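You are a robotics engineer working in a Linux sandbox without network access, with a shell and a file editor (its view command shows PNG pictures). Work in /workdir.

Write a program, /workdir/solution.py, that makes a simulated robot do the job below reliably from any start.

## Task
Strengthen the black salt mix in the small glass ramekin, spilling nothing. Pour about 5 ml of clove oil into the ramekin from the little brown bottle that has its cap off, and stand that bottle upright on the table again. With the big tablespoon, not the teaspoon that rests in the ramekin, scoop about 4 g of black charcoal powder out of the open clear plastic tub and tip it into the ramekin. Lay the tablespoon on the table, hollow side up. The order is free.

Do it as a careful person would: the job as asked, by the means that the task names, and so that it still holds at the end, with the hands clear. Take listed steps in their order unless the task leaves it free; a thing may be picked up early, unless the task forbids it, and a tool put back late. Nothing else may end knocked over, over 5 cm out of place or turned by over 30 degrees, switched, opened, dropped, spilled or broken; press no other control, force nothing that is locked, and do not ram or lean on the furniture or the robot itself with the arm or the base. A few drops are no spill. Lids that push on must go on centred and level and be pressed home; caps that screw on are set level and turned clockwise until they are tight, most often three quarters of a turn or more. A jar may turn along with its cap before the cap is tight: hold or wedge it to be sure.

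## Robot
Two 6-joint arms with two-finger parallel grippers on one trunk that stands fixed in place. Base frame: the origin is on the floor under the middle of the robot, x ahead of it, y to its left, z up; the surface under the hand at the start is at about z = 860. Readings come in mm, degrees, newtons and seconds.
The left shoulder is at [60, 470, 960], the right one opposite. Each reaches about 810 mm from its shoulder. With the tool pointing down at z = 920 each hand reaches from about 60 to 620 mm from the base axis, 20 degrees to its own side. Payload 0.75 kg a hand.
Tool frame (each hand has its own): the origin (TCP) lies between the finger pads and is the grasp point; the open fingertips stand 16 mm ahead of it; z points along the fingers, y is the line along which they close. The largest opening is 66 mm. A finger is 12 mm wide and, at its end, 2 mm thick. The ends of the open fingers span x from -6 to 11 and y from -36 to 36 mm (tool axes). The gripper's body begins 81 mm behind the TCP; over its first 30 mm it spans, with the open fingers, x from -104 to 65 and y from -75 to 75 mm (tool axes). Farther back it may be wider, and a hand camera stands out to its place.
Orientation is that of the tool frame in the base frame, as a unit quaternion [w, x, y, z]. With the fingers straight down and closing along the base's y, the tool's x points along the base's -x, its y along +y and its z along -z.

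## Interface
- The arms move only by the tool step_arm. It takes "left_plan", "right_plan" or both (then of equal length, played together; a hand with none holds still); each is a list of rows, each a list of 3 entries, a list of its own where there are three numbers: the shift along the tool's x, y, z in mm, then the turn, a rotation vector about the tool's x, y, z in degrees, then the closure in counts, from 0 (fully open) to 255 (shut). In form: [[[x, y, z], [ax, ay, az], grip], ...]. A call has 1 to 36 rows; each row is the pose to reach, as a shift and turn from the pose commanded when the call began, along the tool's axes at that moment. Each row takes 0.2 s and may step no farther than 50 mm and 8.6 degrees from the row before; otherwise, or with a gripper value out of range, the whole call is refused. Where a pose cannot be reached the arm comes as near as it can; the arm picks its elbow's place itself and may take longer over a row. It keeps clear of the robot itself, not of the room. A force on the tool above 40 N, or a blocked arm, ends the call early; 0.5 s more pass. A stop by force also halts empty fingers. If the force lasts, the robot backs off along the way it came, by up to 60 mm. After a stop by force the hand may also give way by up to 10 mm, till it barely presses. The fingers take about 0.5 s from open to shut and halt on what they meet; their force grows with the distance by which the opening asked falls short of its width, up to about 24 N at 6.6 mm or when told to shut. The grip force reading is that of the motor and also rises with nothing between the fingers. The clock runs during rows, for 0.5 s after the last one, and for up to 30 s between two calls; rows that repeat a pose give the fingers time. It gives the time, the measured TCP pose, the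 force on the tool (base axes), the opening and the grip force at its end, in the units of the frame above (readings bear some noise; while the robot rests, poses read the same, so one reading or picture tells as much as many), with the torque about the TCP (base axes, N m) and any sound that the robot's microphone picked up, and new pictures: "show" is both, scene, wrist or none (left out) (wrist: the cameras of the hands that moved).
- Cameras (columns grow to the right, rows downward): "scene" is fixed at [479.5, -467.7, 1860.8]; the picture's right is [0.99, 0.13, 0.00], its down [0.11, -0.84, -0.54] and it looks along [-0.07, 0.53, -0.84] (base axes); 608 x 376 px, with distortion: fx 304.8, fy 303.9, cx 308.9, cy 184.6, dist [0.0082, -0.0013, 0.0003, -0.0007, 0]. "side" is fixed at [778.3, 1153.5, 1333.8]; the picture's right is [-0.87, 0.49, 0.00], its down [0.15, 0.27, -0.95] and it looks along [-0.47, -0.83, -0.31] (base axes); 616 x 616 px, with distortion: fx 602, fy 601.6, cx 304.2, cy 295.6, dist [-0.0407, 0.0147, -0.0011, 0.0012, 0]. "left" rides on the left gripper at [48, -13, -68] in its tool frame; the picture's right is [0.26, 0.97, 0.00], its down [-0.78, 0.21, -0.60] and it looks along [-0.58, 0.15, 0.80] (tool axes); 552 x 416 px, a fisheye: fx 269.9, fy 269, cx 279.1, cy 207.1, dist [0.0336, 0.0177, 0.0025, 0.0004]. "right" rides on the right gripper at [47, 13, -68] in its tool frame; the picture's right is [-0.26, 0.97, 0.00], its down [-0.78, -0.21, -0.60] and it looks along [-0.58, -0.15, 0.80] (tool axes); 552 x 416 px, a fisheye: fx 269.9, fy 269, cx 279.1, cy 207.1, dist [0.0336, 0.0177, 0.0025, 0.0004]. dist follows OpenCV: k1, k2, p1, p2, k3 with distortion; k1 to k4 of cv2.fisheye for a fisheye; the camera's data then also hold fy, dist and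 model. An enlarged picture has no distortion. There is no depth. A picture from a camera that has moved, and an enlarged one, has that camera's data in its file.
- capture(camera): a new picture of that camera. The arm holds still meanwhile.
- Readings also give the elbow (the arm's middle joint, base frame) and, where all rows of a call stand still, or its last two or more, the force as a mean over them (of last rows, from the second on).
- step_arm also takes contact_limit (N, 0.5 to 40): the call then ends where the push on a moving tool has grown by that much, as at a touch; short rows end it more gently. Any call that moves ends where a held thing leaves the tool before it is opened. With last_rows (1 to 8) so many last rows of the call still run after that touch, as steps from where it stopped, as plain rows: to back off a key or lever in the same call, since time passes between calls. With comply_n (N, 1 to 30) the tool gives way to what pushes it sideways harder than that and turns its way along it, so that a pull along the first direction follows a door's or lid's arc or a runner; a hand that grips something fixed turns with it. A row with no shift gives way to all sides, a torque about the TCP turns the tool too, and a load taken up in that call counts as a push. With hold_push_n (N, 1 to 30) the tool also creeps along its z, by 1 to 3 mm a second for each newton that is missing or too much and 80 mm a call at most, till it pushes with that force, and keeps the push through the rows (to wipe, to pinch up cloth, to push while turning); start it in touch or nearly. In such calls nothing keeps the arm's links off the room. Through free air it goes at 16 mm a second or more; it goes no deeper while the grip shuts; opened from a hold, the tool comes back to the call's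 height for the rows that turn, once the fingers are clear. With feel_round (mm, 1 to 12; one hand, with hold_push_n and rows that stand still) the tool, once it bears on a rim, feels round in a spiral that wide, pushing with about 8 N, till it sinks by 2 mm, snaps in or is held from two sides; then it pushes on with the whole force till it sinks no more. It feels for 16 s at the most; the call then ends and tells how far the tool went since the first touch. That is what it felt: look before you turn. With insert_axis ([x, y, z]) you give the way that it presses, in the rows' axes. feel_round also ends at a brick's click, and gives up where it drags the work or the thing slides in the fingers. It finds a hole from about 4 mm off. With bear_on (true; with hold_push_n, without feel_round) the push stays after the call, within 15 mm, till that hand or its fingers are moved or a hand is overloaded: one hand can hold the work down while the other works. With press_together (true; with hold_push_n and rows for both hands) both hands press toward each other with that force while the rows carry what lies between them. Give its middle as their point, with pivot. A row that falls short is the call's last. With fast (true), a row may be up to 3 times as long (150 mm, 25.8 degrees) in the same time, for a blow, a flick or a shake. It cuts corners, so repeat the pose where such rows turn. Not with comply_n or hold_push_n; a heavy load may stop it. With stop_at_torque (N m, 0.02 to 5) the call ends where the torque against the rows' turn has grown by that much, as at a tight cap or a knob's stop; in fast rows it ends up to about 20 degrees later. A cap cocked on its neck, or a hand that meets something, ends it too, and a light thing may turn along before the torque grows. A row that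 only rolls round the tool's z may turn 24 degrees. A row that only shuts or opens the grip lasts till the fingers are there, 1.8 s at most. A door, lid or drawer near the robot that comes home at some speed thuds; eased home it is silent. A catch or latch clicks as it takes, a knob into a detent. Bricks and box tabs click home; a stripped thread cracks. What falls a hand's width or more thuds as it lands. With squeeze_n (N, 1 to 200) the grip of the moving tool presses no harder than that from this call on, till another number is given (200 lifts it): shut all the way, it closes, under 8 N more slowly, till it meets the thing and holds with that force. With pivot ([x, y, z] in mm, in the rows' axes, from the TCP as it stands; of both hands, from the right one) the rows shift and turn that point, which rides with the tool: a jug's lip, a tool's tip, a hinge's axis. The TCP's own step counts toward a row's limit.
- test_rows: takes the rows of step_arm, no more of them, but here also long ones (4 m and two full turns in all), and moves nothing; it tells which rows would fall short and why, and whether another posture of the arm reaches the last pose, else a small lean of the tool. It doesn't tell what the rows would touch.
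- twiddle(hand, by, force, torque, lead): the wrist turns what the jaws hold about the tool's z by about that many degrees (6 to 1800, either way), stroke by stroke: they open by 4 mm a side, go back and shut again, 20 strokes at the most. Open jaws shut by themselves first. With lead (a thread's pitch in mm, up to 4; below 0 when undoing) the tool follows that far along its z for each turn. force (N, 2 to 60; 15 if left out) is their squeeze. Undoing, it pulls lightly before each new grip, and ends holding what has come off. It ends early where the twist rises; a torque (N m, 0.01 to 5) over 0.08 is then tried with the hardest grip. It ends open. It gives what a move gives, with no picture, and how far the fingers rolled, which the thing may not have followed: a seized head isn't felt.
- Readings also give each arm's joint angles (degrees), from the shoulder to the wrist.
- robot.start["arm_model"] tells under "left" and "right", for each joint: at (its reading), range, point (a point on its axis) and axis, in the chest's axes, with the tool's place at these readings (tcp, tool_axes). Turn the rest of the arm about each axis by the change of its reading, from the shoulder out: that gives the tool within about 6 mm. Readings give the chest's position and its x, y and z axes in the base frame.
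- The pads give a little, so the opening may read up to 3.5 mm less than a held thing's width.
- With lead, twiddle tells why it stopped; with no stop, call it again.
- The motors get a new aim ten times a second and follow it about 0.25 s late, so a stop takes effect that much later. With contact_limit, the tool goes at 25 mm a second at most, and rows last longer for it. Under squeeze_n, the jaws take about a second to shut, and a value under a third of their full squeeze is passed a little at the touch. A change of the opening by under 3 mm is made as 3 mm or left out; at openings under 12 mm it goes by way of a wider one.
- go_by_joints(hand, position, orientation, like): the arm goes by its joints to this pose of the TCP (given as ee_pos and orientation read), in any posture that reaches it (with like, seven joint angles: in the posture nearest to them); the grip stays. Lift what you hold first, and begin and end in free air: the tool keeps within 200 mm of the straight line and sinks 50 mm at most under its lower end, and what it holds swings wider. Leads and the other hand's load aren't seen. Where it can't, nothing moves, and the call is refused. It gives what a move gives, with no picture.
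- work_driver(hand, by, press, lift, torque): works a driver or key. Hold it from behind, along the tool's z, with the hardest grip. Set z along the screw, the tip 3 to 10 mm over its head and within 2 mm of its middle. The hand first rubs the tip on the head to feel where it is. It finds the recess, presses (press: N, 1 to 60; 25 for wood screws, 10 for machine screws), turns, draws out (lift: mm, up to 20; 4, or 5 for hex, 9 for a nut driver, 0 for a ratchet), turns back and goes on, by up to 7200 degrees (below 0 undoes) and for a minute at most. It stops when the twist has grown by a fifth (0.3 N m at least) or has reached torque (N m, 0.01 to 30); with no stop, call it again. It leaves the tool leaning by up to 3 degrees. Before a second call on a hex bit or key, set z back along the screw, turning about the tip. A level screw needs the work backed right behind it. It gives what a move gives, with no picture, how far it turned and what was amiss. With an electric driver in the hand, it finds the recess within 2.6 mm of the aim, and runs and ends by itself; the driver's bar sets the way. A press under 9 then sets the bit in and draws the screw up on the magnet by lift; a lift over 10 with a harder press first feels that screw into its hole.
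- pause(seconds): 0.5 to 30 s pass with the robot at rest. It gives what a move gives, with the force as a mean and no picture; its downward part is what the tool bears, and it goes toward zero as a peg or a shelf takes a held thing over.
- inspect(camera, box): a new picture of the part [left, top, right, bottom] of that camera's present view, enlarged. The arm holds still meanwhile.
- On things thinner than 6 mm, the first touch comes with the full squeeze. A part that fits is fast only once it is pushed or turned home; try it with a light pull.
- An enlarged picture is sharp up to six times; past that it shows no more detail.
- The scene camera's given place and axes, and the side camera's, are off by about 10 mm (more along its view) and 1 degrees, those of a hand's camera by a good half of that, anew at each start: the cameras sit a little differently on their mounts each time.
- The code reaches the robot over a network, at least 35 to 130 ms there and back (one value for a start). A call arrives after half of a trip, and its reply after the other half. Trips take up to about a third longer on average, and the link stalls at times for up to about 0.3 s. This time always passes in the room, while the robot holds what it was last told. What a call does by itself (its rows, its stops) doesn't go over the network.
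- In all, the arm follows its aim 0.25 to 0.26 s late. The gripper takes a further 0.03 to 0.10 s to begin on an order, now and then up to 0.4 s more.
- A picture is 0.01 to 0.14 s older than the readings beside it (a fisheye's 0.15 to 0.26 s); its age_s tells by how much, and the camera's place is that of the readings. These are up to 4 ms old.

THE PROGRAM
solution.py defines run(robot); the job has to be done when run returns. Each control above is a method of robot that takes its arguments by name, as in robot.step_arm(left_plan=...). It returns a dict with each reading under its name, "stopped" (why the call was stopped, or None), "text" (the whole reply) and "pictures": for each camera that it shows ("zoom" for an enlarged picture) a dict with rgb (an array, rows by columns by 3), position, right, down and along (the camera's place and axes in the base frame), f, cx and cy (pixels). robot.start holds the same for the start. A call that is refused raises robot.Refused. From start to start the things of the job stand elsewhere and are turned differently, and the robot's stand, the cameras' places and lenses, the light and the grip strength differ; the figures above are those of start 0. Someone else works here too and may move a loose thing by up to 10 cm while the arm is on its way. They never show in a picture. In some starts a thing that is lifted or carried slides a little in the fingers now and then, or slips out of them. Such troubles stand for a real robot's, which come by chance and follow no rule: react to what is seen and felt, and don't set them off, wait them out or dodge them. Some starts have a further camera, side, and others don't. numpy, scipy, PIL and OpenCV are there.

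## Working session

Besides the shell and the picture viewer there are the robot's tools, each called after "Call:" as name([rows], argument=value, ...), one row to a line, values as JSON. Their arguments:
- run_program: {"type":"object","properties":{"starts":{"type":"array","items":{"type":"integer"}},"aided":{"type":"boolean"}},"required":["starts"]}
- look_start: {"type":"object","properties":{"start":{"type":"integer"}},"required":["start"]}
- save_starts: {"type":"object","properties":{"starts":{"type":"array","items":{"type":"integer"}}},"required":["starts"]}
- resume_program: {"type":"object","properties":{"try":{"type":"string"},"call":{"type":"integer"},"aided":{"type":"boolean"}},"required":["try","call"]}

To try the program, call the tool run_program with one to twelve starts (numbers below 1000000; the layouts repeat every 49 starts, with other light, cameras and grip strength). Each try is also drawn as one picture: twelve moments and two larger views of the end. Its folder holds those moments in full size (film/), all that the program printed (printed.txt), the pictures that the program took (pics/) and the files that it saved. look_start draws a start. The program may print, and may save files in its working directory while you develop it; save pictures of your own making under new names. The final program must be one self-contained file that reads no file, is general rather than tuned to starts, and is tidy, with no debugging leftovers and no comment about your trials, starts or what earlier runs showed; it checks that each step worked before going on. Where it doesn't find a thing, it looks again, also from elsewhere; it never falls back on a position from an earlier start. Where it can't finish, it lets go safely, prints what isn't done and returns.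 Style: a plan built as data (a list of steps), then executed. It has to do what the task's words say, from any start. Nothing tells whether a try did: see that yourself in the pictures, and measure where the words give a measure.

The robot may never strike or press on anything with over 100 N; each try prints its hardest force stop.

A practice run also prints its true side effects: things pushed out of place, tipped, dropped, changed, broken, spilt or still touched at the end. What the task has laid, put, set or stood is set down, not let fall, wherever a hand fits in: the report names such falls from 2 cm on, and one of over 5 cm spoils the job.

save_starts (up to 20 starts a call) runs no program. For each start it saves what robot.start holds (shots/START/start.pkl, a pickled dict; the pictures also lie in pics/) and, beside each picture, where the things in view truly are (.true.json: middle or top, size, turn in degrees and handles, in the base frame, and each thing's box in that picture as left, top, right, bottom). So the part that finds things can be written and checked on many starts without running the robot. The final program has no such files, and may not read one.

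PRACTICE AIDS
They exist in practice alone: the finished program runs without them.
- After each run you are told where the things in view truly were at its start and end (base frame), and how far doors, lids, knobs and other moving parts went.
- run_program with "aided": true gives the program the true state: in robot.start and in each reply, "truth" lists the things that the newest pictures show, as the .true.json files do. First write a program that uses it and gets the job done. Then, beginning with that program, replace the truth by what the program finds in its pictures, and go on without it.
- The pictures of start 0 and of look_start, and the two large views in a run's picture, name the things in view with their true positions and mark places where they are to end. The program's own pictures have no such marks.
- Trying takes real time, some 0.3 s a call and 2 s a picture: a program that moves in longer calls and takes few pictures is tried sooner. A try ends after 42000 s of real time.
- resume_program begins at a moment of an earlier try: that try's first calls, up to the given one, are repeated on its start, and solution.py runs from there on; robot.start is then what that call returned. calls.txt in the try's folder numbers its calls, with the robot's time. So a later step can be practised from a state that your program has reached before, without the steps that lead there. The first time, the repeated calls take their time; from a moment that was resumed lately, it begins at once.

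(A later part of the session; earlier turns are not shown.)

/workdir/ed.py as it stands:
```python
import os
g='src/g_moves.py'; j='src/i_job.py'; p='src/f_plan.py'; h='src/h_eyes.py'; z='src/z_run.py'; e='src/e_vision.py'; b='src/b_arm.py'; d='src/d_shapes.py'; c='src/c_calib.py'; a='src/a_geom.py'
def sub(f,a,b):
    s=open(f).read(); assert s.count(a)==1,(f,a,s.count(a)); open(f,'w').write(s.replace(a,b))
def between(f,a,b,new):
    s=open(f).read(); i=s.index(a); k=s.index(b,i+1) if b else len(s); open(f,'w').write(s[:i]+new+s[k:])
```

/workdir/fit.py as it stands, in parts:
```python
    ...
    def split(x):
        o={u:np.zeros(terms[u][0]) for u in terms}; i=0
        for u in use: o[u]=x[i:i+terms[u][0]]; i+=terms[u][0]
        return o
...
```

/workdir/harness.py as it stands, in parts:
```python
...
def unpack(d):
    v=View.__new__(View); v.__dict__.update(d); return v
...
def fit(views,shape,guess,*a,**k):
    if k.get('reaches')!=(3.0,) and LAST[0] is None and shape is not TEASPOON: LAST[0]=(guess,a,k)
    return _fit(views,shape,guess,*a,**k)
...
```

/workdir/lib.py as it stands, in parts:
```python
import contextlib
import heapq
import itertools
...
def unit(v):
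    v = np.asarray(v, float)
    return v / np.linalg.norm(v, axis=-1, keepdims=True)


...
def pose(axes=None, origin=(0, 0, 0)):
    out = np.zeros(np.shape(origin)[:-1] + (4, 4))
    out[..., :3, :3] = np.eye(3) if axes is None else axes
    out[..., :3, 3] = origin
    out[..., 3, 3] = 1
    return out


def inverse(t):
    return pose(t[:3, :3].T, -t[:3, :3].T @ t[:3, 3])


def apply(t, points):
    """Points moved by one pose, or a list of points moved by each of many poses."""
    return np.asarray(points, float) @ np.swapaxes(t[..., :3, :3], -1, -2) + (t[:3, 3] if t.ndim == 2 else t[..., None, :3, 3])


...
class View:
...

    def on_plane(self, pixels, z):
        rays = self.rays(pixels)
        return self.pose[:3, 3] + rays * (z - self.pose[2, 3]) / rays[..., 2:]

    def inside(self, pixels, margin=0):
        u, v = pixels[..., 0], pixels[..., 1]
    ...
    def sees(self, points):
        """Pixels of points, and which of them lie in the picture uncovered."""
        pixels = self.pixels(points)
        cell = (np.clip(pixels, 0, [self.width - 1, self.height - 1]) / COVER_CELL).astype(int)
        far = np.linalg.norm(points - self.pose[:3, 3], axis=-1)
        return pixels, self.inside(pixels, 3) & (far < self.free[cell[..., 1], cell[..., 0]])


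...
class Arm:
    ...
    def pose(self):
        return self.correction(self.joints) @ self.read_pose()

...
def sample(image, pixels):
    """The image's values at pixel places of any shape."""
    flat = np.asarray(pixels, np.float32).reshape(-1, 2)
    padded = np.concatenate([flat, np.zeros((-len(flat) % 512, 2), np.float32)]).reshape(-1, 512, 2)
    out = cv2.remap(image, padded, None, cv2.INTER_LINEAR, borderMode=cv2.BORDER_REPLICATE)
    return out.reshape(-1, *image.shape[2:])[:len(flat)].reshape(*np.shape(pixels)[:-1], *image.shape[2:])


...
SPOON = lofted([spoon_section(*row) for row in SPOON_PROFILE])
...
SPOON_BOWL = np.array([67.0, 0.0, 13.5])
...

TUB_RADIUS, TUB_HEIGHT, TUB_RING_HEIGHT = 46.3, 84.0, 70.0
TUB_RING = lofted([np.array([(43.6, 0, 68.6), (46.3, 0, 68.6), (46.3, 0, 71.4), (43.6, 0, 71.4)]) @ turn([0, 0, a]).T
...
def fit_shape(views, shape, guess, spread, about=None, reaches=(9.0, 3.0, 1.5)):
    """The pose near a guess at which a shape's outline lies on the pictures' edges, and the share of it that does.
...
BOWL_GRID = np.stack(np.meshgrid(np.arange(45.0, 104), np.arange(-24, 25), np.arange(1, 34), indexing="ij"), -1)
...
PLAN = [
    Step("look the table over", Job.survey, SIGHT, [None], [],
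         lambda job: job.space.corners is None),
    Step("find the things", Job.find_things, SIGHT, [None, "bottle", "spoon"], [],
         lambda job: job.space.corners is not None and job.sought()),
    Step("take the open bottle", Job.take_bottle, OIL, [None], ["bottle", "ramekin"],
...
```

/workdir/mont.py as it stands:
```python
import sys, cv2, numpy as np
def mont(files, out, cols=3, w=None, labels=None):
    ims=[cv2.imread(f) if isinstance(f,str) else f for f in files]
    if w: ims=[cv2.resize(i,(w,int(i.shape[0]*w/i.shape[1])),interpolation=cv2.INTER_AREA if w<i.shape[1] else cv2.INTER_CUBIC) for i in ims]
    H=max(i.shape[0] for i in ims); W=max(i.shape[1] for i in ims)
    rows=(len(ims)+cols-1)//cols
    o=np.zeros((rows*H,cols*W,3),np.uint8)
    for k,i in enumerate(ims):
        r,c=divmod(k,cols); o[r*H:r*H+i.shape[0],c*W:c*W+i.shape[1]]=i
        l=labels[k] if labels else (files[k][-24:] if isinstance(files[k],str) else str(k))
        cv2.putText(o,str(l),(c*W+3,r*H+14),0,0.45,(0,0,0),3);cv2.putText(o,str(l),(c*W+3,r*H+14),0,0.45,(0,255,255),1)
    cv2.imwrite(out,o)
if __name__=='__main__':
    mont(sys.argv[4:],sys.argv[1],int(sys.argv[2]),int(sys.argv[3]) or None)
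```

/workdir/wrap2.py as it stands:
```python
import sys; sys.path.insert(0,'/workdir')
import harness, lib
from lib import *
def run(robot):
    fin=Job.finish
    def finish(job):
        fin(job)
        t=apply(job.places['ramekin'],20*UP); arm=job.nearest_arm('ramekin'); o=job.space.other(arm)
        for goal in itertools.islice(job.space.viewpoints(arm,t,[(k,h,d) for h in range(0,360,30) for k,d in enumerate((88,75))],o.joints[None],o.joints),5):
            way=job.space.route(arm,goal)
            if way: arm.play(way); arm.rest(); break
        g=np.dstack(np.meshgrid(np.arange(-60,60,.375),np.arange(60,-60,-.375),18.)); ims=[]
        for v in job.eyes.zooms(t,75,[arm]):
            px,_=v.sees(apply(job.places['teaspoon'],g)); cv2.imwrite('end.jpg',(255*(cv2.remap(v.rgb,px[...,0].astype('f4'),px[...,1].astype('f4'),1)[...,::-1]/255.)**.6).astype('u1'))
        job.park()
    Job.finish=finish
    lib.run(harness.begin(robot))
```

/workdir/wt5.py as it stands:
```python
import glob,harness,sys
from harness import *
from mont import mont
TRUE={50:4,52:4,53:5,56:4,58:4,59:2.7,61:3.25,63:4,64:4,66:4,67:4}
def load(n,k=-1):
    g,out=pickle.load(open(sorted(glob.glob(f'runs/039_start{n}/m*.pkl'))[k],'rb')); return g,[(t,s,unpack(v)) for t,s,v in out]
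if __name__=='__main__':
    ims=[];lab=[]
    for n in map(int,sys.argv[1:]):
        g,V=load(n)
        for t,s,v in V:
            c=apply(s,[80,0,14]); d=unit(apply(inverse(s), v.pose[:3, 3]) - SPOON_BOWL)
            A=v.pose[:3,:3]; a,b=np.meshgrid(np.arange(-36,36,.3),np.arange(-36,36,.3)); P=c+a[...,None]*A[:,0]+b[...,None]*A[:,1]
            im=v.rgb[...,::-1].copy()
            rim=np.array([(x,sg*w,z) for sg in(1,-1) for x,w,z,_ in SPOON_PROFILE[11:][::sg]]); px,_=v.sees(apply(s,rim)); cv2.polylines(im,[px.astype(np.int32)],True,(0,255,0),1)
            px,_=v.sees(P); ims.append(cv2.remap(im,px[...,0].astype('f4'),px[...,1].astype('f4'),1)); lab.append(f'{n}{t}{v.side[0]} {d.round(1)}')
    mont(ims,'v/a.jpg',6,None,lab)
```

```bash
cd /workdir; cat src/f_plan.py
```

```text
# ---------------------------------------------------------------- keeping clear of things

# Each thing as upright posts (x, y, radius, height) where it stands, and as balls (x, y, z, radius) when carried.
POSTS = {
    "tub": [(0, 0, TUB_RADIUS, TUB_HEIGHT)],
    "ramekin": [(0, 0, RAMEKIN_RADIUS, RAMEKIN_HEIGHT)],
    "teaspoon": [(x, 0, 7, top + 1) for x, _, top, _ in TEASPOON_PROFILE],
    "bottle": [(0, 0, BOTTLE_RADIUS, BOTTLE_HEIGHT)],
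    "spoon": [(x, 0, 12, 15 + 0.12 * x) for x in range(-90, 40, 20)] + [(56, 0, 23, 15), (78, 0, 23, 15)],
}
BALLS = {
    "bottle": np.array([(0, 0, 9, 15), (0, 0, 21, 14), (0, 0, 33, 14), (0, 0, 47, 9), (0, 0, 55, 9)], float),
    "spoon": np.array([(x, 0, 14 + 0.15 * x, 7) for x in range(-30, 40, 13)]
                      + [(x, y, 9, 12) for x in (52, 68, 82) for y in (-10, 10)] + [(92, 0, 11, 9)], float),
}
LEAST_CLEARANCE, AMPLE_CLEARANCE = 5.0, 25.0
TRAVEL_HEIGHT = TUB_HEIGHT + 12
LARGEST_SHIFT = 100.0
UNSEEN_CLUTTER = np.array([(1e4 + 200, 0, 1e4, 100), (1e4 + 650, 0, 1e4, 300)])

# Degrees by which a point looked at lies above and beside the picture's middle, and the roll about the line of sight.
CAMERA_TURNS = [(rise, aside, roll) for rise, aside in ((17, 0), (23, 0), (24, 22), (24, -22))
                for roll in (0, 45, -45, 90, -90, 135, -135, 180)]


def posts_of(name, place):
    posts = np.array(POSTS[name], float)
    tops = apply(place, posts[:, [0, 1, 3]])
    return np.c_[tops[:, :2], posts[:, 2], tops[:, 2] - TABLE]


def lowest(place, balls):
    return (balls[:, :3] @ place[2, :3] - balls[:, 3]).min() + place[2, 3] - TABLE


def raised(arm, tool, slant=0.0):
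    """The pose above, straight or slanting towards the shoulder, at which the hand and its load pass over all the things."""
    inward = level(heading_of(arm.kin.shoulder - tool[:3, 3]))
    return shifted(tool, max(TRAVEL_HEIGHT - lowest(tool, arm.hand(arm.load)), 0) * (UP + slant * inward))


def carried(name, in_hand):
    return np.c_[apply(in_hand, BALLS[name][:, :3]), BALLS[name][:, 3]]


def post_distance(points, posts):
    """How far each point is from the nearest of some upright posts."""
    flat = points.reshape(-1, 3)
    if len(posts) == 0:
        return np.full(points.shape[:-1], 1e3)
    aside, above = cdist(flat[:, :2], posts[:, :2]) - posts[:, 2], flat[:, 2:] - TABLE - posts[:, 3]
    apart = np.hypot(np.maximum(aside, 0), np.maximum(above, 0)) + np.minimum(np.maximum(aside, above), 0)
    return apart.min(1).reshape(points.shape[:-1])


def ball_distance(points, centres, radii):
    radii = np.broadcast_to(radii, centres.shape[:-1]).ravel()
    return (cdist(points.reshape(-1, 3), centres.reshape(-1, 3)) - radii).min(1).reshape(points.shape[:-1])


class Workspace:
    """Where the things stand, and ways for an arm that keep clear of them and of the other arm."""

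    def __init__(self, arms):
        self.arms = arms
        self.places = {}
        self.corners = None
        self.clutter = UNSEEN_CLUTTER

    def other(self, arm):
        return self.arms[arm is self.arms[0]]

    def posts(self, without=(), margin=0.0):
        return np.vstack([self.clutter] + [posts_of(name, place) + [0, 0, margin, 0]
                                           for name, place in self.places.items() if name not in without])

    def vacancy(self, name, place):
        """How much room a thing would have there, from the others and from the table's edge."""
        own = posts_of(name, place)
        feet = np.c_[own[:, :2], np.full(len(own), TABLE)]
        return (np.minimum(post_distance(feet, self.posts([name])), inset(feet, self.corners)) - own[:, 2]).min()

    def clearance(self, arm, rows, load=None, touch=(), margin=0.0, other_rows=None):
        """The least gap at each row; the load, or else the fingers, may touch what is named."""
        other, load = self.other(arm), arm.load if load is None else load
        centres, radii = arm.balls(np.array(rows), load)
        theirs = other.balls(other.joints if other_rows is None else other_rows, other.load)
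        front = len(load) or 2 * len(FINGER)
        above = centres[..., 2] - TABLE
        above[:, :len(load) + 2 * len(FINGER)] += 1e3 * ("table" in touch)
        things = np.c_[post_distance(centres[:, :front], self.posts(touch, margin)),
                       post_distance(centres[:, front:], self.posts((), margin))]
        gaps = np.minimum(np.minimum(above, things), ball_distance(centres, *theirs) - 15) - radii
        hand, limbs = slice(0, -16), slice(-13, None)
        own = np.linalg.norm(centres[:, hand, None] - centres[:, None, limbs], axis=-1) - radii[hand, None] - radii[limbs]
        return np.minimum(gaps.min(1), own.min((1, 2)) + 15)

    def choose(self, arm, options, **bulk):
        """Yields (cost, what, joint readings) for each (cost, what, tool poses) that the arm can run through, the best first."""
        queue, poses = [], np.array([option[2] for option in options])
        for bent in (1, -1) if options else ():
            rows = arm.solve(poses, bent)
            room = np.minimum(arm.room(rows), np.abs(rows[..., 5]) - 11).min(1)
            smooth = np.abs(np.diff(rows, axis=1)).max((1, 2), initial=0) < 80
            effort = ((1 - np.minimum(room / 15, 1)) ** 2 + np.clip(STRETCHED - rows[..., 3].min(1), 0, 10) / 30
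                      + np.abs(rows[:, 0] - arm.joints).sum(1) / 1500 + 0.4 * (len(arm.load) and bent * arm.joints[5] < 0))
            for k in np.flatnonzero(smooth & (room > 0)):
                queue.append((options[k][0] + effort[k], len(queue), False, options[k][1], rows[k]))
        heapq.heapify(queue)
        while queue:
            cost, order, checked, what, rows = heapq.heappop(queue)
            if checked:
                yield cost, what, rows
                continue
            least = self.clearance(arm, rows, **bulk).min()
            if least > LEAST_CLEARANCE:
                heapq.heappush(queue, (cost + 2 * (1 - min(least / AMPLE_CLEARANCE, 1)) ** 2, order, True, what, rows))

    def is_free(self, arm, rows):
        """Whether a way keeps ample clearance except near its ends, even if a thing is moved meanwhile."""
        tools = arm.forward(np.array(rows))[:, :3, 3]
        for margin in (LARGEST_SHIFT, 0.0):
            gaps = self.clearance(arm, rows, margin=margin)
            needed = [gaps[k] + 0.15 * np.linalg.norm(tools - tools[k], axis=1) for k in (0, -1)]
            if (gaps < np.minimum(np.minimum(*needed), AMPLE_CLEARANCE) - 3).any():
                return False
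        return True

    def route(self, arm, goal, lean=180.0):
        """Rows of a free way through joint space on which the load leans no more than that, or None."""
        since, upward = arm.joints, arm.forward(arm.joints)[2, :3]
        random = np.random.default_rng(0)
        pace = (25.0, 5.0) if len(arm.load) else (40.0, 7.5)
        for trial in range(200):
            detour = random.uniform([-20, -70, 0, -40, -20, -35, -20], [20, 0, 0, 25, 20, 35, 20], (2, 7))
            shares = random.uniform([0, 0.5], [0.5, 1])[:, None]
            stops = [since, *(since + shares * (goal - since) + min(trial / 50, 1) * detour), goal]
            probes = np.concatenate([np.linspace(a, b, 8) for a, b in zip(stops, stops[1:])])
            if (arm.forward(probes)[:, 2, :3] @ upward).min() < np.cos(np.radians(lean)):
                continue
            if trial and arm.room(np.array(stops[1:3])).min() < 0:
                continue
            rows = [q for a, b in zip(stops, stops[1:]) for q in arm.swing(b, a, *pace)]
            if self.is_free(arm, [since] + rows):
                return rows
        return None

    def carry(self, arm, goal):
        """Rows of a free way on which the tool turns no more than it has to, or None."""
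        ends = [arm.forward(arm.joints), arm.forward(goal)]
        for lift in (0, 20, 50, 100, 160):
            top = max(end[2, 3] for end in ends) + lift
            try:
                rows = arm.line([shifted(end, (top - end[2, 3]) * UP) for end in ends] + ends[1:], 16, 4)
            except Trouble:
                continue
            if np.abs(rows[-1] - goal).max() < 25 and self.is_free(arm, [arm.joints] + rows):
                return rows + arm.swing(goal, rows[-1])
        return None

    def manoeuvre(self, arm, options, touch=(), lean=180.0):
        """The best of the (cost, what, tool poses) options, begun from travel height: what, the way there, its rows."""
        for slant in (0, 0.5, 1.0):
            least, best = np.inf, None
            begun = [(cost, what, [raised(arm, poses[0], slant), *poses]) for cost, what, poses in options]
            for cost, what, rows in itertools.islice(self.choose(arm, begun, touch=touch), 40):
                if cost > least:
                    break
                if way := (len(arm.load) and self.carry(arm, rows[0])) or self.route(arm, rows[0], lean):
                    straight_wrist = len(arm.load) and np.abs(way)[:, 5].min() < 10
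                    if not straight_wrist:
                        return what, way, rows
                    least, best = min(least, cost + 1.0), best or (what, way, rows)
            if best:
                return best
        raise Trouble(f"the {arm.side} arm has no free way there")

    def viewpoints(self, arm, target, angles, other_rows, watched):
        """Yields joint readings from which a hand's camera sees a point along one of the (cost, heading, dip) angles."""
        theirs = self.other(arm).balls(watched)
        posts = self.posts()
        posts = posts[np.linalg.norm(posts[:, :2] - target[:2], axis=1) > posts[:, 2] + 25]
        options = []
        for cost, heading, dip in angles:
            sight = tool_axes(heading, dip)[:, 2]
            for distance in (200, 250, 320, 400):
                line = target - np.outer(np.arange(15, distance, 8), sight)
                if min(ball_distance(line, *theirs).min(), post_distance(line, posts).min()) < 8:
                    continue
                for rise, aside, roll in CAMERA_TURNS:
                    axes = turn(sight * roll) @ tool_axes(heading + aside, dip + 36 - rise)
                    tool = pose(axes, target - distance * sight - axes @ arm.camera[:3, 3])
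                    options.append((cost + distance / 400 + abs(roll) / 900 + abs(aside) / 200, None, [tool]))
        for _, _, rows in self.choose(arm, options, margin=LARGEST_SHIFT, other_rows=other_rows):
            yield rows[0]
```

```bash
cd /workdir; python - <<'E'
import ast,re,collections
s=open('lib.py').read(); t=ast.parse(s)
words=collections.Counter(re.findall(r'[A-Za-z_]\w*',s))
for n in ast.walk(t):
    if isinstance(n,(ast.FunctionDef,ast.ClassDef)) and words[n.name]<2: print('unused def',n.name)
    if isinstance(n,ast.FunctionDef):
        loads={x.id for x in ast.walk(n) if isinstance(x,ast.Name) and isinstance(x.ctx,ast.Load)}
        st={x.id for x in ast.walk(n) if isinstance(x,ast.Name) and isinstance(x.ctx,ast.Store)}|{a.arg for a in n.args.args}
        u=st-loads-{'_','self'}
        if u: print('unused local',n.name,u)
loads={x.id for x in ast.walk(t) if isinstance(x,ast.Name) and isinstance(x.ctx,ast.Load)}
for n in t.body:
    if isinstance(n,ast.Assign):
        for x in ast.walk(n.targets[0]):
            if isinstance(x,ast.Name) and x.id not in loads: print('unused const',x.id)
    if isinstance(n,(ast.Import,ast.ImportFrom)):
        for a in n.names:
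            if (a.asname or a.name) not in loads: print('unused import',a.name)
al={x.attr for x in ast.walk(t) if isinstance(x,ast.Attribute) and isinstance(x.ctx,ast.Load)}
print({x.attr for x in ast.walk(t) if isinstance(x,ast.Attribute) and isinstance(x.ctx,ast.Store)}-al)
print([f.name for c in t.body if isinstance(c,ast.ClassDef) for f in c.body if isinstance(f,ast.FunctionDef) and f.name not in al])
print(max(map(len,s.split('\n'))), sum(len(l)>130 for l in s.split('\n')))
E
grep -n "open(\|print(" lib.py
```

```text
unused def on_plane
unused local correction {'joints'}
unused const TUB_RING_HEIGHT
set()
['__init__', 'on_plane', '__init__', '__init__', '__init__', '__init__', '__init__', '__init__', 'tub', 'ramekin', 'bottle', 'spoon', '__init__', '__init__', '__init__']
139 17
2115:        print(f"Could not {name}: {trouble}")
2134:    print("Not done: " + "; ".join(undone) if undone else f"Done, with about {job.tipped:.1f} g of charcoal.")
```

```bash
cd /workdir; cat > e14.py <<'E'
from ed import *
sub(a,'''    def on_plane(self, pixels, z):
        rays = self.rays(pixels)
        return self.pose[:3, 3] + rays * (z - self.pose[2, 3]) / rays[..., 2:]

''','')
sub(a,'import contextlib\n','''"""Pours clove oil and spoons charcoal powder into the ramekin of black salt.

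The robot calibrates its arms and cameras on the table's grain, finds the things by their outlines
and then works through PLAN, at the end of this file. Lengths are in mm, angles in degrees, poses 4 x 4 matrices.
"""

import contextlib
''')
sub(d,'TUB_RADIUS, TUB_HEIGHT, TUB_RING_HEIGHT = 46.3, 84.0, 70.0','TUB_RADIUS, TUB_HEIGHT = 46.3, 84.0')
E
python e14.py; sh build.sh; grep -n "on_plane\|TUB_RING_HEIGHT" dev.py harness.py wrap2.py; python -c "import lib"; cp wrap2.py solution.py; cp -r src src_049
```

```text
(no output)
```

Call:
run_program(starts=[246,248,250,252,254,256,258,260,262,264,278,279])

```text
start 246: the program ran to its end; ended at 382 s after 291 calls; force stops 0; side effects: none; picture: runs/049_start246/film.png
truly, at the start (base frame, mm): clove oil bottle middle [357.0, 316.0, 890.0], turned -107.0 degrees; glass ramekin middle [284.0, 50.0, 879.0], turned -90.0 degrees; oak table top [662.0, -236.0, 860.0], turned -89.0 degrees; tablespoon middle [390.0, -342.0, 869.0], turned -82.0 degrees; charcoal tub middle [251.0, -63.0, 902.0], turned 100.0 degrees; teaspoon middle [296.0, 86.0, 897.0], turned -106.0 degrees
truly, at the end (base frame, mm): clove oil bottle middle [358.0, 317.0, 890.0], turned -97.0 degrees; glass ramekin middle [284.0, 50.0, 879.0], turned -90.0 degrees; oak table top [662.0, -236.0, 860.0], turned -89.0 degrees; tablespoon middle [406.0, -358.0, 869.0], turned -80.0 degrees; charcoal tub middle [247.0, -64.0, 902.0], turned 98.0 degrees
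truly, parts that move: cauldron handle turns from 0 (shut) to 207 (open) degrees: -0 at the start, -0 to -0 on the way, -0 at the end; grinder head turns from 0 (shut) to 360 (open) degrees: 0 at the start, 0 to 0 on the way, 0 at the end
Done, with about 4.4 g of charcoal.

start 248: the program ran to its end; ended at 461 s after 371 calls; force stops 0; side effects: none; picture: runs/049_start248/film.png
truly, at the start (base frame, mm): clove oil bottle middle [430.0, 266.0, 890.0], turned 28.0 degrees; glass ramekin middle [339.0, 50.0, 879.0], turned -90.0 degrees; oak table top [662.0, -236.0, 860.0], turned -89.0 degrees; tablespoon middle [253.0, -359.0, 869.0], turned 104.0 degrees; charcoal tub middle [408.0, -199.0, 902.0], turned -146.0 degrees; teaspoon middle [351.0, 86.0, 897.0], turned -106.0 degrees; cauldron handle middle [705.0, -338.0, 993.0], turned to -0.0 degrees (shut 0.0, open 207.0)
truly, at the end (base frame, mm): clove oil bottle middle [430.0, 267.0, 890.0], turned 29.0 degrees; glass ramekin middle [339.0, 50.0, 879.0], turned -90.0 degrees; tablespoon middle [288.0, -360.0, 869.0], turned 100.0 degrees; charcoal tub middle [408.0, -202.0, 902.0], turned -145.0 degrees
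truly, parts that move: cauldron handle turns from 0 (shut) to 207 (open) degrees: -0 at the start, -0 to -0 on the way, -0 at the end; grinder head turns from 0 (shut) to 360 (open) degrees: 0 at the start, 0 to 0 on the way, 0 at the end
Done, with about 4.1 g of charcoal.

start 250: the program ran to its end; ended at 423 s after 338 calls; force stops 0; side effects: none; picture: runs/049_start250/film.png
truly, at the start (base frame, mm): clove oil bottle middle [451.0, 366.0, 890.0], turned 22.0 degrees; glass ramekin middle [450.0, 226.0, 879.0], turned -90.0 degrees; oak table top [662.0, -236.0, 860.0], turned -89.0 degrees; tablespoon middle [538.0, -172.0, 869.0], turned 99.0 degrees; charcoal tub middle [330.0, 127.0, 902.0], turned -108.0 degrees; teaspoon middle [462.0, 262.0, 897.0], turned -106.0 degrees
truly, at the end (base frame, mm): clove oil bottle middle [451.0, 364.0, 890.0], turned 23.0 degrees; glass ramekin middle [450.0, 226.0, 879.0], turned -90.0 degrees; oak table top [662.0, -236.0, 860.0], turned -89.0 degrees; tablespoon middle [516.0, -161.0, 869.0], turned 100.0 degrees; charcoal tub middle [329.0, 124.0, 902.0], turned -107.0 degrees; teaspoon middle [462.0, 262.0, 897.0], turned -106.0 degrees
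truly, parts that move: cauldron handle turns from 0 (shut) to 207 (open) degrees: -0 at the start, -0 to -0 on the way, -0 at the end; grinder head turns from 0 (shut) to 360 (open) degrees: 0 at the start, 0 to 0 on the way, 0 at the end
Done, with about 3.9 g of charcoal.

start 252: the program ran to its end; ended at 817 s after 629 calls; force stops 0; side effects: spilled 6 ml or g; something was spilt; picture: runs/049_start252/film.png
truly, at the start (base frame, mm): clove oil bottle middle [562.0, 279.0, 890.0], turned 18.0 degrees; glass ramekin middle [497.0, 50.0, 879.0], turned -90.0 degrees; oak table top [762.0, -236.0, 860.0], turned -89.0 degrees; tablespoon middle [498.0, -379.0, 869.0], turned -152.0 degrees; charcoal tub middle [597.0, -149.0, 902.0], turned -27.0 degrees; teaspoon middle [509.0, 86.0, 897.0], turned -106.0 degrees
truly, at the end (base frame, mm): clove oil bottle middle [563.0, 280.0, 890.0], turned 17.0 degrees; glass ramekin middle [497.0, 50.0, 879.0], turned -90.0 degrees; oak table top [762.0, -236.0, 860.0], turned -89.0 degrees; tablespoon middle [478.0, -403.0, 869.0], turned -79.0 degrees; charcoal tub middle [585.0, -149.0, 902.0], turned -27.0 degrees
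truly, parts that move: cauldron handle turns from 0 (shut) to 207 (open) degrees: -0 at the start, -0 to -0 on the way, -0 at the end; grinder head turns from 0 (shut) to 360 (open) degrees: 0 at the start, 0 to 0 on the way, 0 at the end
Could not scoop the charcoal: no camera sees into the spoon
Could not scoop the charcoal: no camera sees into the spoon
Could not scoop the charcoal: no camera sees into the spoon
Could not scoop the charcoal: no camera sees into the spoon
Could not scoop the charcoal: no camera sees into the spoon
Could not scoop the charcoal: no camera sees into the spoon
Could not scoop the charcoal: no camera sees into the spoon
Could not scoop the charcoal: no camera sees into the spoon
Could not scoop the charcoal: no camera sees into the spoon
Could not scoop the charcoal: no camera sees into the spoon
Could not scoop the charcoal: no camera sees into the spoon
Could not scoop the charcoal: no camera sees into the spoon
Not done: scooping the charcoal and tipping it in

start 254: the program ran to its end; ended at 635 s after 542 calls; force stops 0; side effects: none; picture: runs/049_start254/film.png
truly, at the start (base frame, mm): clove oil bottle middle [439.0, 319.0, 890.0], turned 1.0 degrees; glass ramekin middle [358.0, 50.0, 879.0], turned -90.0 degrees; oak table top [712.0, -236.0, 860.0], turned -89.0 degrees; tablespoon middle [474.0, -206.0, 869.0], turned -85.0 degrees; charcoal tub middle [354.0, -141.0, 902.0], turned -40.0 degrees; teaspoon middle [370.0, 86.0, 897.0], turned -106.0 degrees
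truly, at the end (base frame, mm): clove oil bottle middle [440.0, 318.0, 890.0], turned 3.0 degrees; glass ramekin middle [358.0, 50.0, 879.0], turned -90.0 degrees; tablespoon middle [563.0, -158.0, 869.0], turned -20.0 degrees; charcoal tub middle [345.0, -142.0, 902.0], turned -48.0 degrees
truly, parts that move: cauldron handle turns from 0 (shut) to 207 (open) degrees: -0 at the start, -0 to -0 on the way, -0 at the end; grinder head turns from 0 (shut) to 360 (open) degrees: 0 at the start, 0 to 0 on the way, 0 at the end
Could not take the tablespoon: the spoon is not where it should be
Could not take the tablespoon: the right arm stopped: stopped in row 12 (right hand): the held thing left the tool; the commanded pose is now the measured one
Could not draw the tablespoon within reach: the spoon is not where it should be
Could not draw the tablespoon within reach: the spoon is not where it should be
Done, with about 4.3 g of charcoal.

start 256: the program ran to its end; ended at 441 s after 337 calls; force stops 0; side effects: none; picture: runs/049_start256/film.png
truly, at the start (base frame, mm): clove oil bottle middle [652.0, 440.0, 890.0], turned 9.0 degrees; glass ramekin middle [550.0, 274.0, 879.0], turned -90.0 degrees; oak table top [762.0, -186.0, 860.0], turned -89.0 degrees; tablespoon middle [508.0, -163.0, 869.0], turned -8.0 degrees; charcoal tub middle [542.0, 3.0, 902.0], turned -23.0 degrees; teaspoon middle [562.0, 310.0, 897.0], turned -106.0 degrees
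truly, at the end (base frame, mm): clove oil bottle middle [654.0, 441.0, 890.0], turned 9.0 degrees; glass ramekin middle [550.0, 274.0, 879.0], turned -90.0 degrees; oak table top [762.0, -186.0, 860.0], turned -89.0 degrees; tablespoon middle [435.0, -124.0, 869.0], turned -24.0 degrees; charcoal tub middle [542.0, 3.0, 902.0], turned -22.0 degrees; teaspoon middle [563.0, 310.0, 897.0], turned -105.0 degrees
truly, parts that move: cauldron handle turns from 0 (shut) to 207 (open) degrees: -0 at the start, -0 to -0 on the way, -0 at the end; grinder head turns from 0 (shut) to 360 (open) degrees: 0 at the start, 0 to 0 on the way, 0 at the end
Done, with about 4.2 g of charcoal.

start 258: the program ran to its end; ended at 417 s after 305 calls; force stops 0; side effects: none; picture: runs/049_start258/film.png
truly, at the start (base frame, mm): clove oil bottle middle [614.0, 172.0, 890.0], turned 132.0 degrees; glass ramekin middle [500.0, 129.0, 879.0], turned -90.0 degrees; oak table top [712.0, -286.0, 860.0], turned -89.0 degrees; tablespoon middle [526.0, -162.0, 869.0], turned 141.0 degrees; charcoal tub middle [523.0, 14.0, 902.0], turned 84.0 degrees; teaspoon middle [512.0, 165.0, 897.0], turned -106.0 degrees
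truly, at the end (base frame, mm): clove oil bottle middle [599.0, 185.0, 890.0], turned 131.0 degrees; glass ramekin middle [500.0, 129.0, 879.0], turned -90.0 degrees; oak table top [712.0, -286.0, 860.0], turned -89.0 degrees; tablespoon middle [481.0, -162.0, 869.0], turned 119.0 degrees; charcoal tub middle [522.0, 11.0, 902.0], turned 85.0 degrees
truly, parts that move: cauldron handle turns from 0 (shut) to 207 (open) degrees: -0 at the start, -0 to -0 on the way, -0 at the end; grinder head turns from 0 (shut) to 360 (open) degrees: 0 at the start, 0 to 0 on the way, 0 at the end
Done, with about 3.6 g of charcoal.

start 260: the program ran to its end; ended at 438 s after 367 calls; force stops 0; side effects: none; picture: runs/049_start260/film.png
truly, at the start (base frame, mm): clove oil bottle middle [400.0, 454.0, 890.0], turned 125.0 degrees; glass ramekin middle [450.0, 192.0, 879.0], turned -90.0 degrees; oak table top [662.0, -236.0, 860.0], turned -89.0 degrees; tablespoon middle [320.0, -125.0, 869.0], turned 73.0 degrees; charcoal tub middle [579.0, 46.0, 902.0], turned -46.0 degrees; teaspoon middle [462.0, 228.0, 897.0], turned -106.0 degrees
truly, at the end (base frame, mm): clove oil bottle middle [400.0, 454.0, 890.0], turned 125.0 degrees; glass ramekin middle [450.0, 192.0, 879.0], turned -90.0 degrees; oak table top [662.0, -236.0, 860.0], turned -89.0 degrees; tablespoon middle [314.0, -117.0, 869.0], turned 81.0 degrees; charcoal tub middle [578.0, 45.0, 902.0], turned -46.0 degrees; teaspoon middle [463.0, 228.0, 897.0], turned -105.0 degrees
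truly, parts that move: cauldron handle turns from 0 (shut) to 207 (open) degrees: -0 at the start, -0 to -0 on the way, -0 at the end; grinder head turns from 0 (shut) to 360 (open) degrees: 0 at the start, 0 to 0 on the way, 0 at the end
Done, with about 4.4 g of charcoal.

start 262: the program ran to its end; ended at 492 s after 415 calls; force stops 0; side effects: none; picture: runs/049_start262/film.png
truly, at the start (base frame, mm): clove oil bottle middle [539.0, 363.0, 890.0], turned 62.0 degrees; glass ramekin middle [500.0, 174.0, 879.0], turned -90.0 degrees; oak table top [712.0, -236.0, 860.0], turned -89.0 degrees; tablespoon middle [396.0, -128.0, 869.0], turned -19.0 degrees; charcoal tub middle [608.0, 42.0, 902.0], turned -43.0 degrees; teaspoon middle [512.0, 210.0, 897.0], turned -106.0 degrees
truly, at the end (base frame, mm): clove oil bottle middle [540.0, 363.0, 890.0], turned 62.0 degrees; glass ramekin middle [500.0, 174.0, 879.0], turned -90.0 degrees; oak table top [712.0, -236.0, 860.0], turned -89.0 degrees; tablespoon middle [395.0, -126.0, 869.0], turned -21.0 degrees; charcoal tub middle [604.0, 39.0, 902.0], turned -43.0 degrees
truly, parts that move: cauldron handle turns from 0 (shut) to 207 (open) degrees: -0 at the start, -0 to -0 on the way, -0 at the end; grinder head turns from 0 (shut) to 360 (open) degrees: 0 at the start, 0 to 0 on the way, 0 at the end
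Done, with about 4.0 g of charcoal.

start 264: the program ran to its end; ended at 431 s after 339 calls; force stops 0; side effects: none; picture: runs/049_start264/film.png
truly, at the start (base frame, mm): clove oil bottle middle [382.0, 342.0, 890.0], turned -65.0 degrees; glass ramekin middle [461.0, 100.0, 879.0], turned -90.0 degrees; oak table top [712.0, -186.0, 860.0], turned -89.0 degrees; tablespoon middle [410.0, -137.0, 869.0], turned -91.0 degrees; charcoal tub middle [572.0, -48.0, 902.0], turned -138.0 degrees; teaspoon middle [473.0, 136.0, 897.0], turned -106.0 degrees
truly, at the end (base frame, mm): clove oil bottle middle [382.0, 342.0, 890.0], turned -81.0 degrees; glass ramekin middle [461.0, 100.0, 879.0], turned -90.0 degrees; oak table top [712.0, -186.0, 860.0], turned -89.0 degrees; tablespoon middle [400.0, -120.0, 869.0], turned -41.0 degrees; charcoal tub middle [570.0, -49.0, 902.0], turned -137.0 degrees
truly, parts that move: cauldron handle turns from 0 (shut) to 207 (open) degrees: -0 at the start, -0 to -0 on the way, -0 at the end; grinder head turns from 0 (shut) to 360 (open) degrees: 0 at the start, 0 to 0 on the way, 0 at the end
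Done, with about 3.8 g of charcoal.

start 278: the program ran to its end; ended at 435 s after 361 calls; force stops 0; side effects: none; picture: runs/049_start278/film.png
truly, at the start (base frame, mm): clove oil bottle middle [582.0, 212.0, 890.0], turned -9.0 degrees; glass ramekin middle [500.0, 41.0, 879.0], turned -90.0 degrees; oak table top [712.0, -286.0, 860.0], turned -89.0 degrees; tablespoon middle [484.0, -290.0, 869.0], turned 159.0 degrees; charcoal tub middle [608.0, -127.0, 902.0], turned -116.0 degrees; teaspoon middle [512.0, 77.0, 897.0], turned -106.0 degrees
truly, at the end (base frame, mm): clove oil bottle middle [583.0, 211.0, 890.0], turned -10.0 degrees; glass ramekin middle [500.0, 41.0, 879.0], turned -90.0 degrees; oak table top [712.0, -286.0, 860.0], turned -89.0 degrees; tablespoon middle [476.0, -280.0, 869.0], turned 100.0 degrees; charcoal tub middle [607.0, -128.0, 902.0], turned -115.0 degrees
truly, parts that move: cauldron handle turns from 0 (shut) to 207 (open) degrees: -0 at the start, -0 to -0 on the way, -0 at the end; grinder head turns from 0 (shut) to 360 (open) degrees: 0 at the start, 0 to 0 on the way, 0 at the end
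Done, with about 4.1 g of charcoal.

start 279: the program ran to its end; ended at 373 s after 296 calls; force stops 0; side effects: none; picture: runs/049_start279/film.png
truly, at the start (base frame, mm): clove oil bottle middle [613.0, 177.0, 890.0], turned 59.0 degrees; glass ramekin middle [527.0, 0.0, 879.0], turned -90.0 degrees; oak table top [712.0, -286.0, 860.0], turned -89.0 degrees; tablespoon middle [495.0, -364.0, 869.0], turned 31.0 degrees; charcoal tub middle [660.0, -189.0, 902.0], turned 121.0 degrees; teaspoon middle [539.0, 36.0, 897.0], turned -106.0 degrees
truly, at the end (base frame, mm): clove oil bottle middle [614.0, 176.0, 890.0], turned 59.0 degrees; glass ramekin middle [527.0, 0.0, 879.0], turned -90.0 degrees; oak table top [712.0, -286.0, 860.0], turned -89.0 degrees; tablespoon middle [483.0, -360.0, 869.0], turned 40.0 degrees; charcoal tub middle [657.0, -192.0, 902.0], turned 123.0 degrees
truly, parts that move: cauldron handle turns from 0 (shut) to 207 (open) degrees: -0 at the start, -0 to -0 on the way, -0 at the end; grinder head turns from 0 (shut) to 360 (open) degrees: 0 at the start, 0 to 0 on the way, 0 at the end
Done, with about 3.7 g of charcoal.
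```

```bash
cd /workdir; d=runs/049_start252; grep weigh $d/out.txt | head -6; grep -A1 "STEP scoop" $d/out.txt | grep mano | cut -c1-30 | uniq -c -w 22; python mont.py v/a.jpg 2 780 $d/w01.jpg $d/w02.jpg $d/w03.jpg $d/w04.jpg; cat wt14.py; cat > wt15.py <<'E'
import sys,pickle
from harness import *
for f in sys.argv[1:]:
    spoons,vs,g=pickle.load(open(f,'rb')); print(f,g)
    for spoon,d in zip(spoons,vs):
        view=unpack(d)
        about = pose(view.pose[:3, :3], apply(spoon, SPOON_BOWL))
        s2, support = max((fit_shape([view], SPOON, spoon, [0, 0, 1, far, far, 0], about, (2.5 * far, 2.5)) for far in (2.5, 6)), key=lambda fit: fit[1])
        e=unit(apply(inverse(s2), view.pose[:3, 3]) - SPOON_BOWL)
        red=cv2.GaussianBlur(view.rgb,(0,0),1.)[...,0].astype('f4'); heel = np.median(sample(red, view.sees(apply(s2, BOWL_GRID[1:11, 16:33, 13]))[0]))
        print('  ',view.side,'sup %.2f'%support,'dir',e.round(2),'p90',np.percentile(red,90),'heel',heel,'seen %.2f'%view.sees(apply(s2,BOWL_GRID[19:54,4:-4,13]))[1].mean(),'shift',(s2-spoon)[:3,3].round(1))
E
python wt15.py $d/w0[1-4].pkl
```

```text
   weigh 1 None sl
   weigh 2 None sl
   weigh 3 None sl
   weigh 4 None sl
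   weigh 5 None sl
   weigh 6 None sl
     12 = manoeuvre (0, 27) call 245
from wt9 import *
from wt5 import load,TRUE
import time
if sys.argv[1]=='t':
  for n in TRUE:
    g,V=load(n); D={t+v.side[0]:(s,v) for t,s,v in V}; t=time.time(); print(n,TRUE[n],round(harness._go([D[k] for k in('stds','stdl','r+s','r+l')]),2),round(time.time()-t,1),end='; ')
  print()
for d in sys.argv[2:]:
    o=[]
    for f in sorted(glob.glob(d+'/w*.pkl')):
        L,g=loadw(f); h=harness._go(L); o.append('%s>%s%s'%(g and round(g,1),h and round(h,1),'' if np.allclose(L[0][0],L[-1][0]) else '*'))
    print(d[5:],' '.join(o))
runs/049_start252/w01.pkl None
   scene sup 0.54 dir [-0.4  -0.61  0.69] p90 201.0 heel 117.2749 seen 1.00 shift [-2.3 -0.3  0.3]
   left sup 0.46 dir [-0.59  0.66  0.47] p90 255.0 heel 160.89648 seen 1.00 shift [-1.4 -0.9 -0.1]
runs/049_start252/w02.pkl None
   scene sup 0.53 dir [-0.39 -0.61  0.69] p90 201.0 heel 117.1875 seen 1.00 shift [-2.4 -0.1  0.4]
   left sup 0.45 dir [-0.4   0.74  0.54] p90 255.0 heel 151.6289 seen 1.00 shift [-1.3  0.2  0. ]
runs/049_start252/w03.pkl None
   scene sup 0.53 dir [-0.4 -0.6  0.7] p90 201.0 heel 116.375 seen 1.00 shift [ 0.2 -0.  -0.1]
   left sup 0.54 dir [-0.38  0.75  0.54] p90 254.0 heel 142.5586 seen 1.00 shift [-0.1  0.1 -0. ]
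runs/049_start252/w04.pkl None
   scene sup 0.53 dir [-0.4 -0.6  0.7] p90 201.0 heel 115.984375 seen 1.00 shift [ 0.3 -0.  -0.1]
   left sup 0.51 dir [-0.4   0.75  0.52] p90 255.0 heel 154.76562 seen 1.00 shift [-0.2 -0.3  0.3]
```

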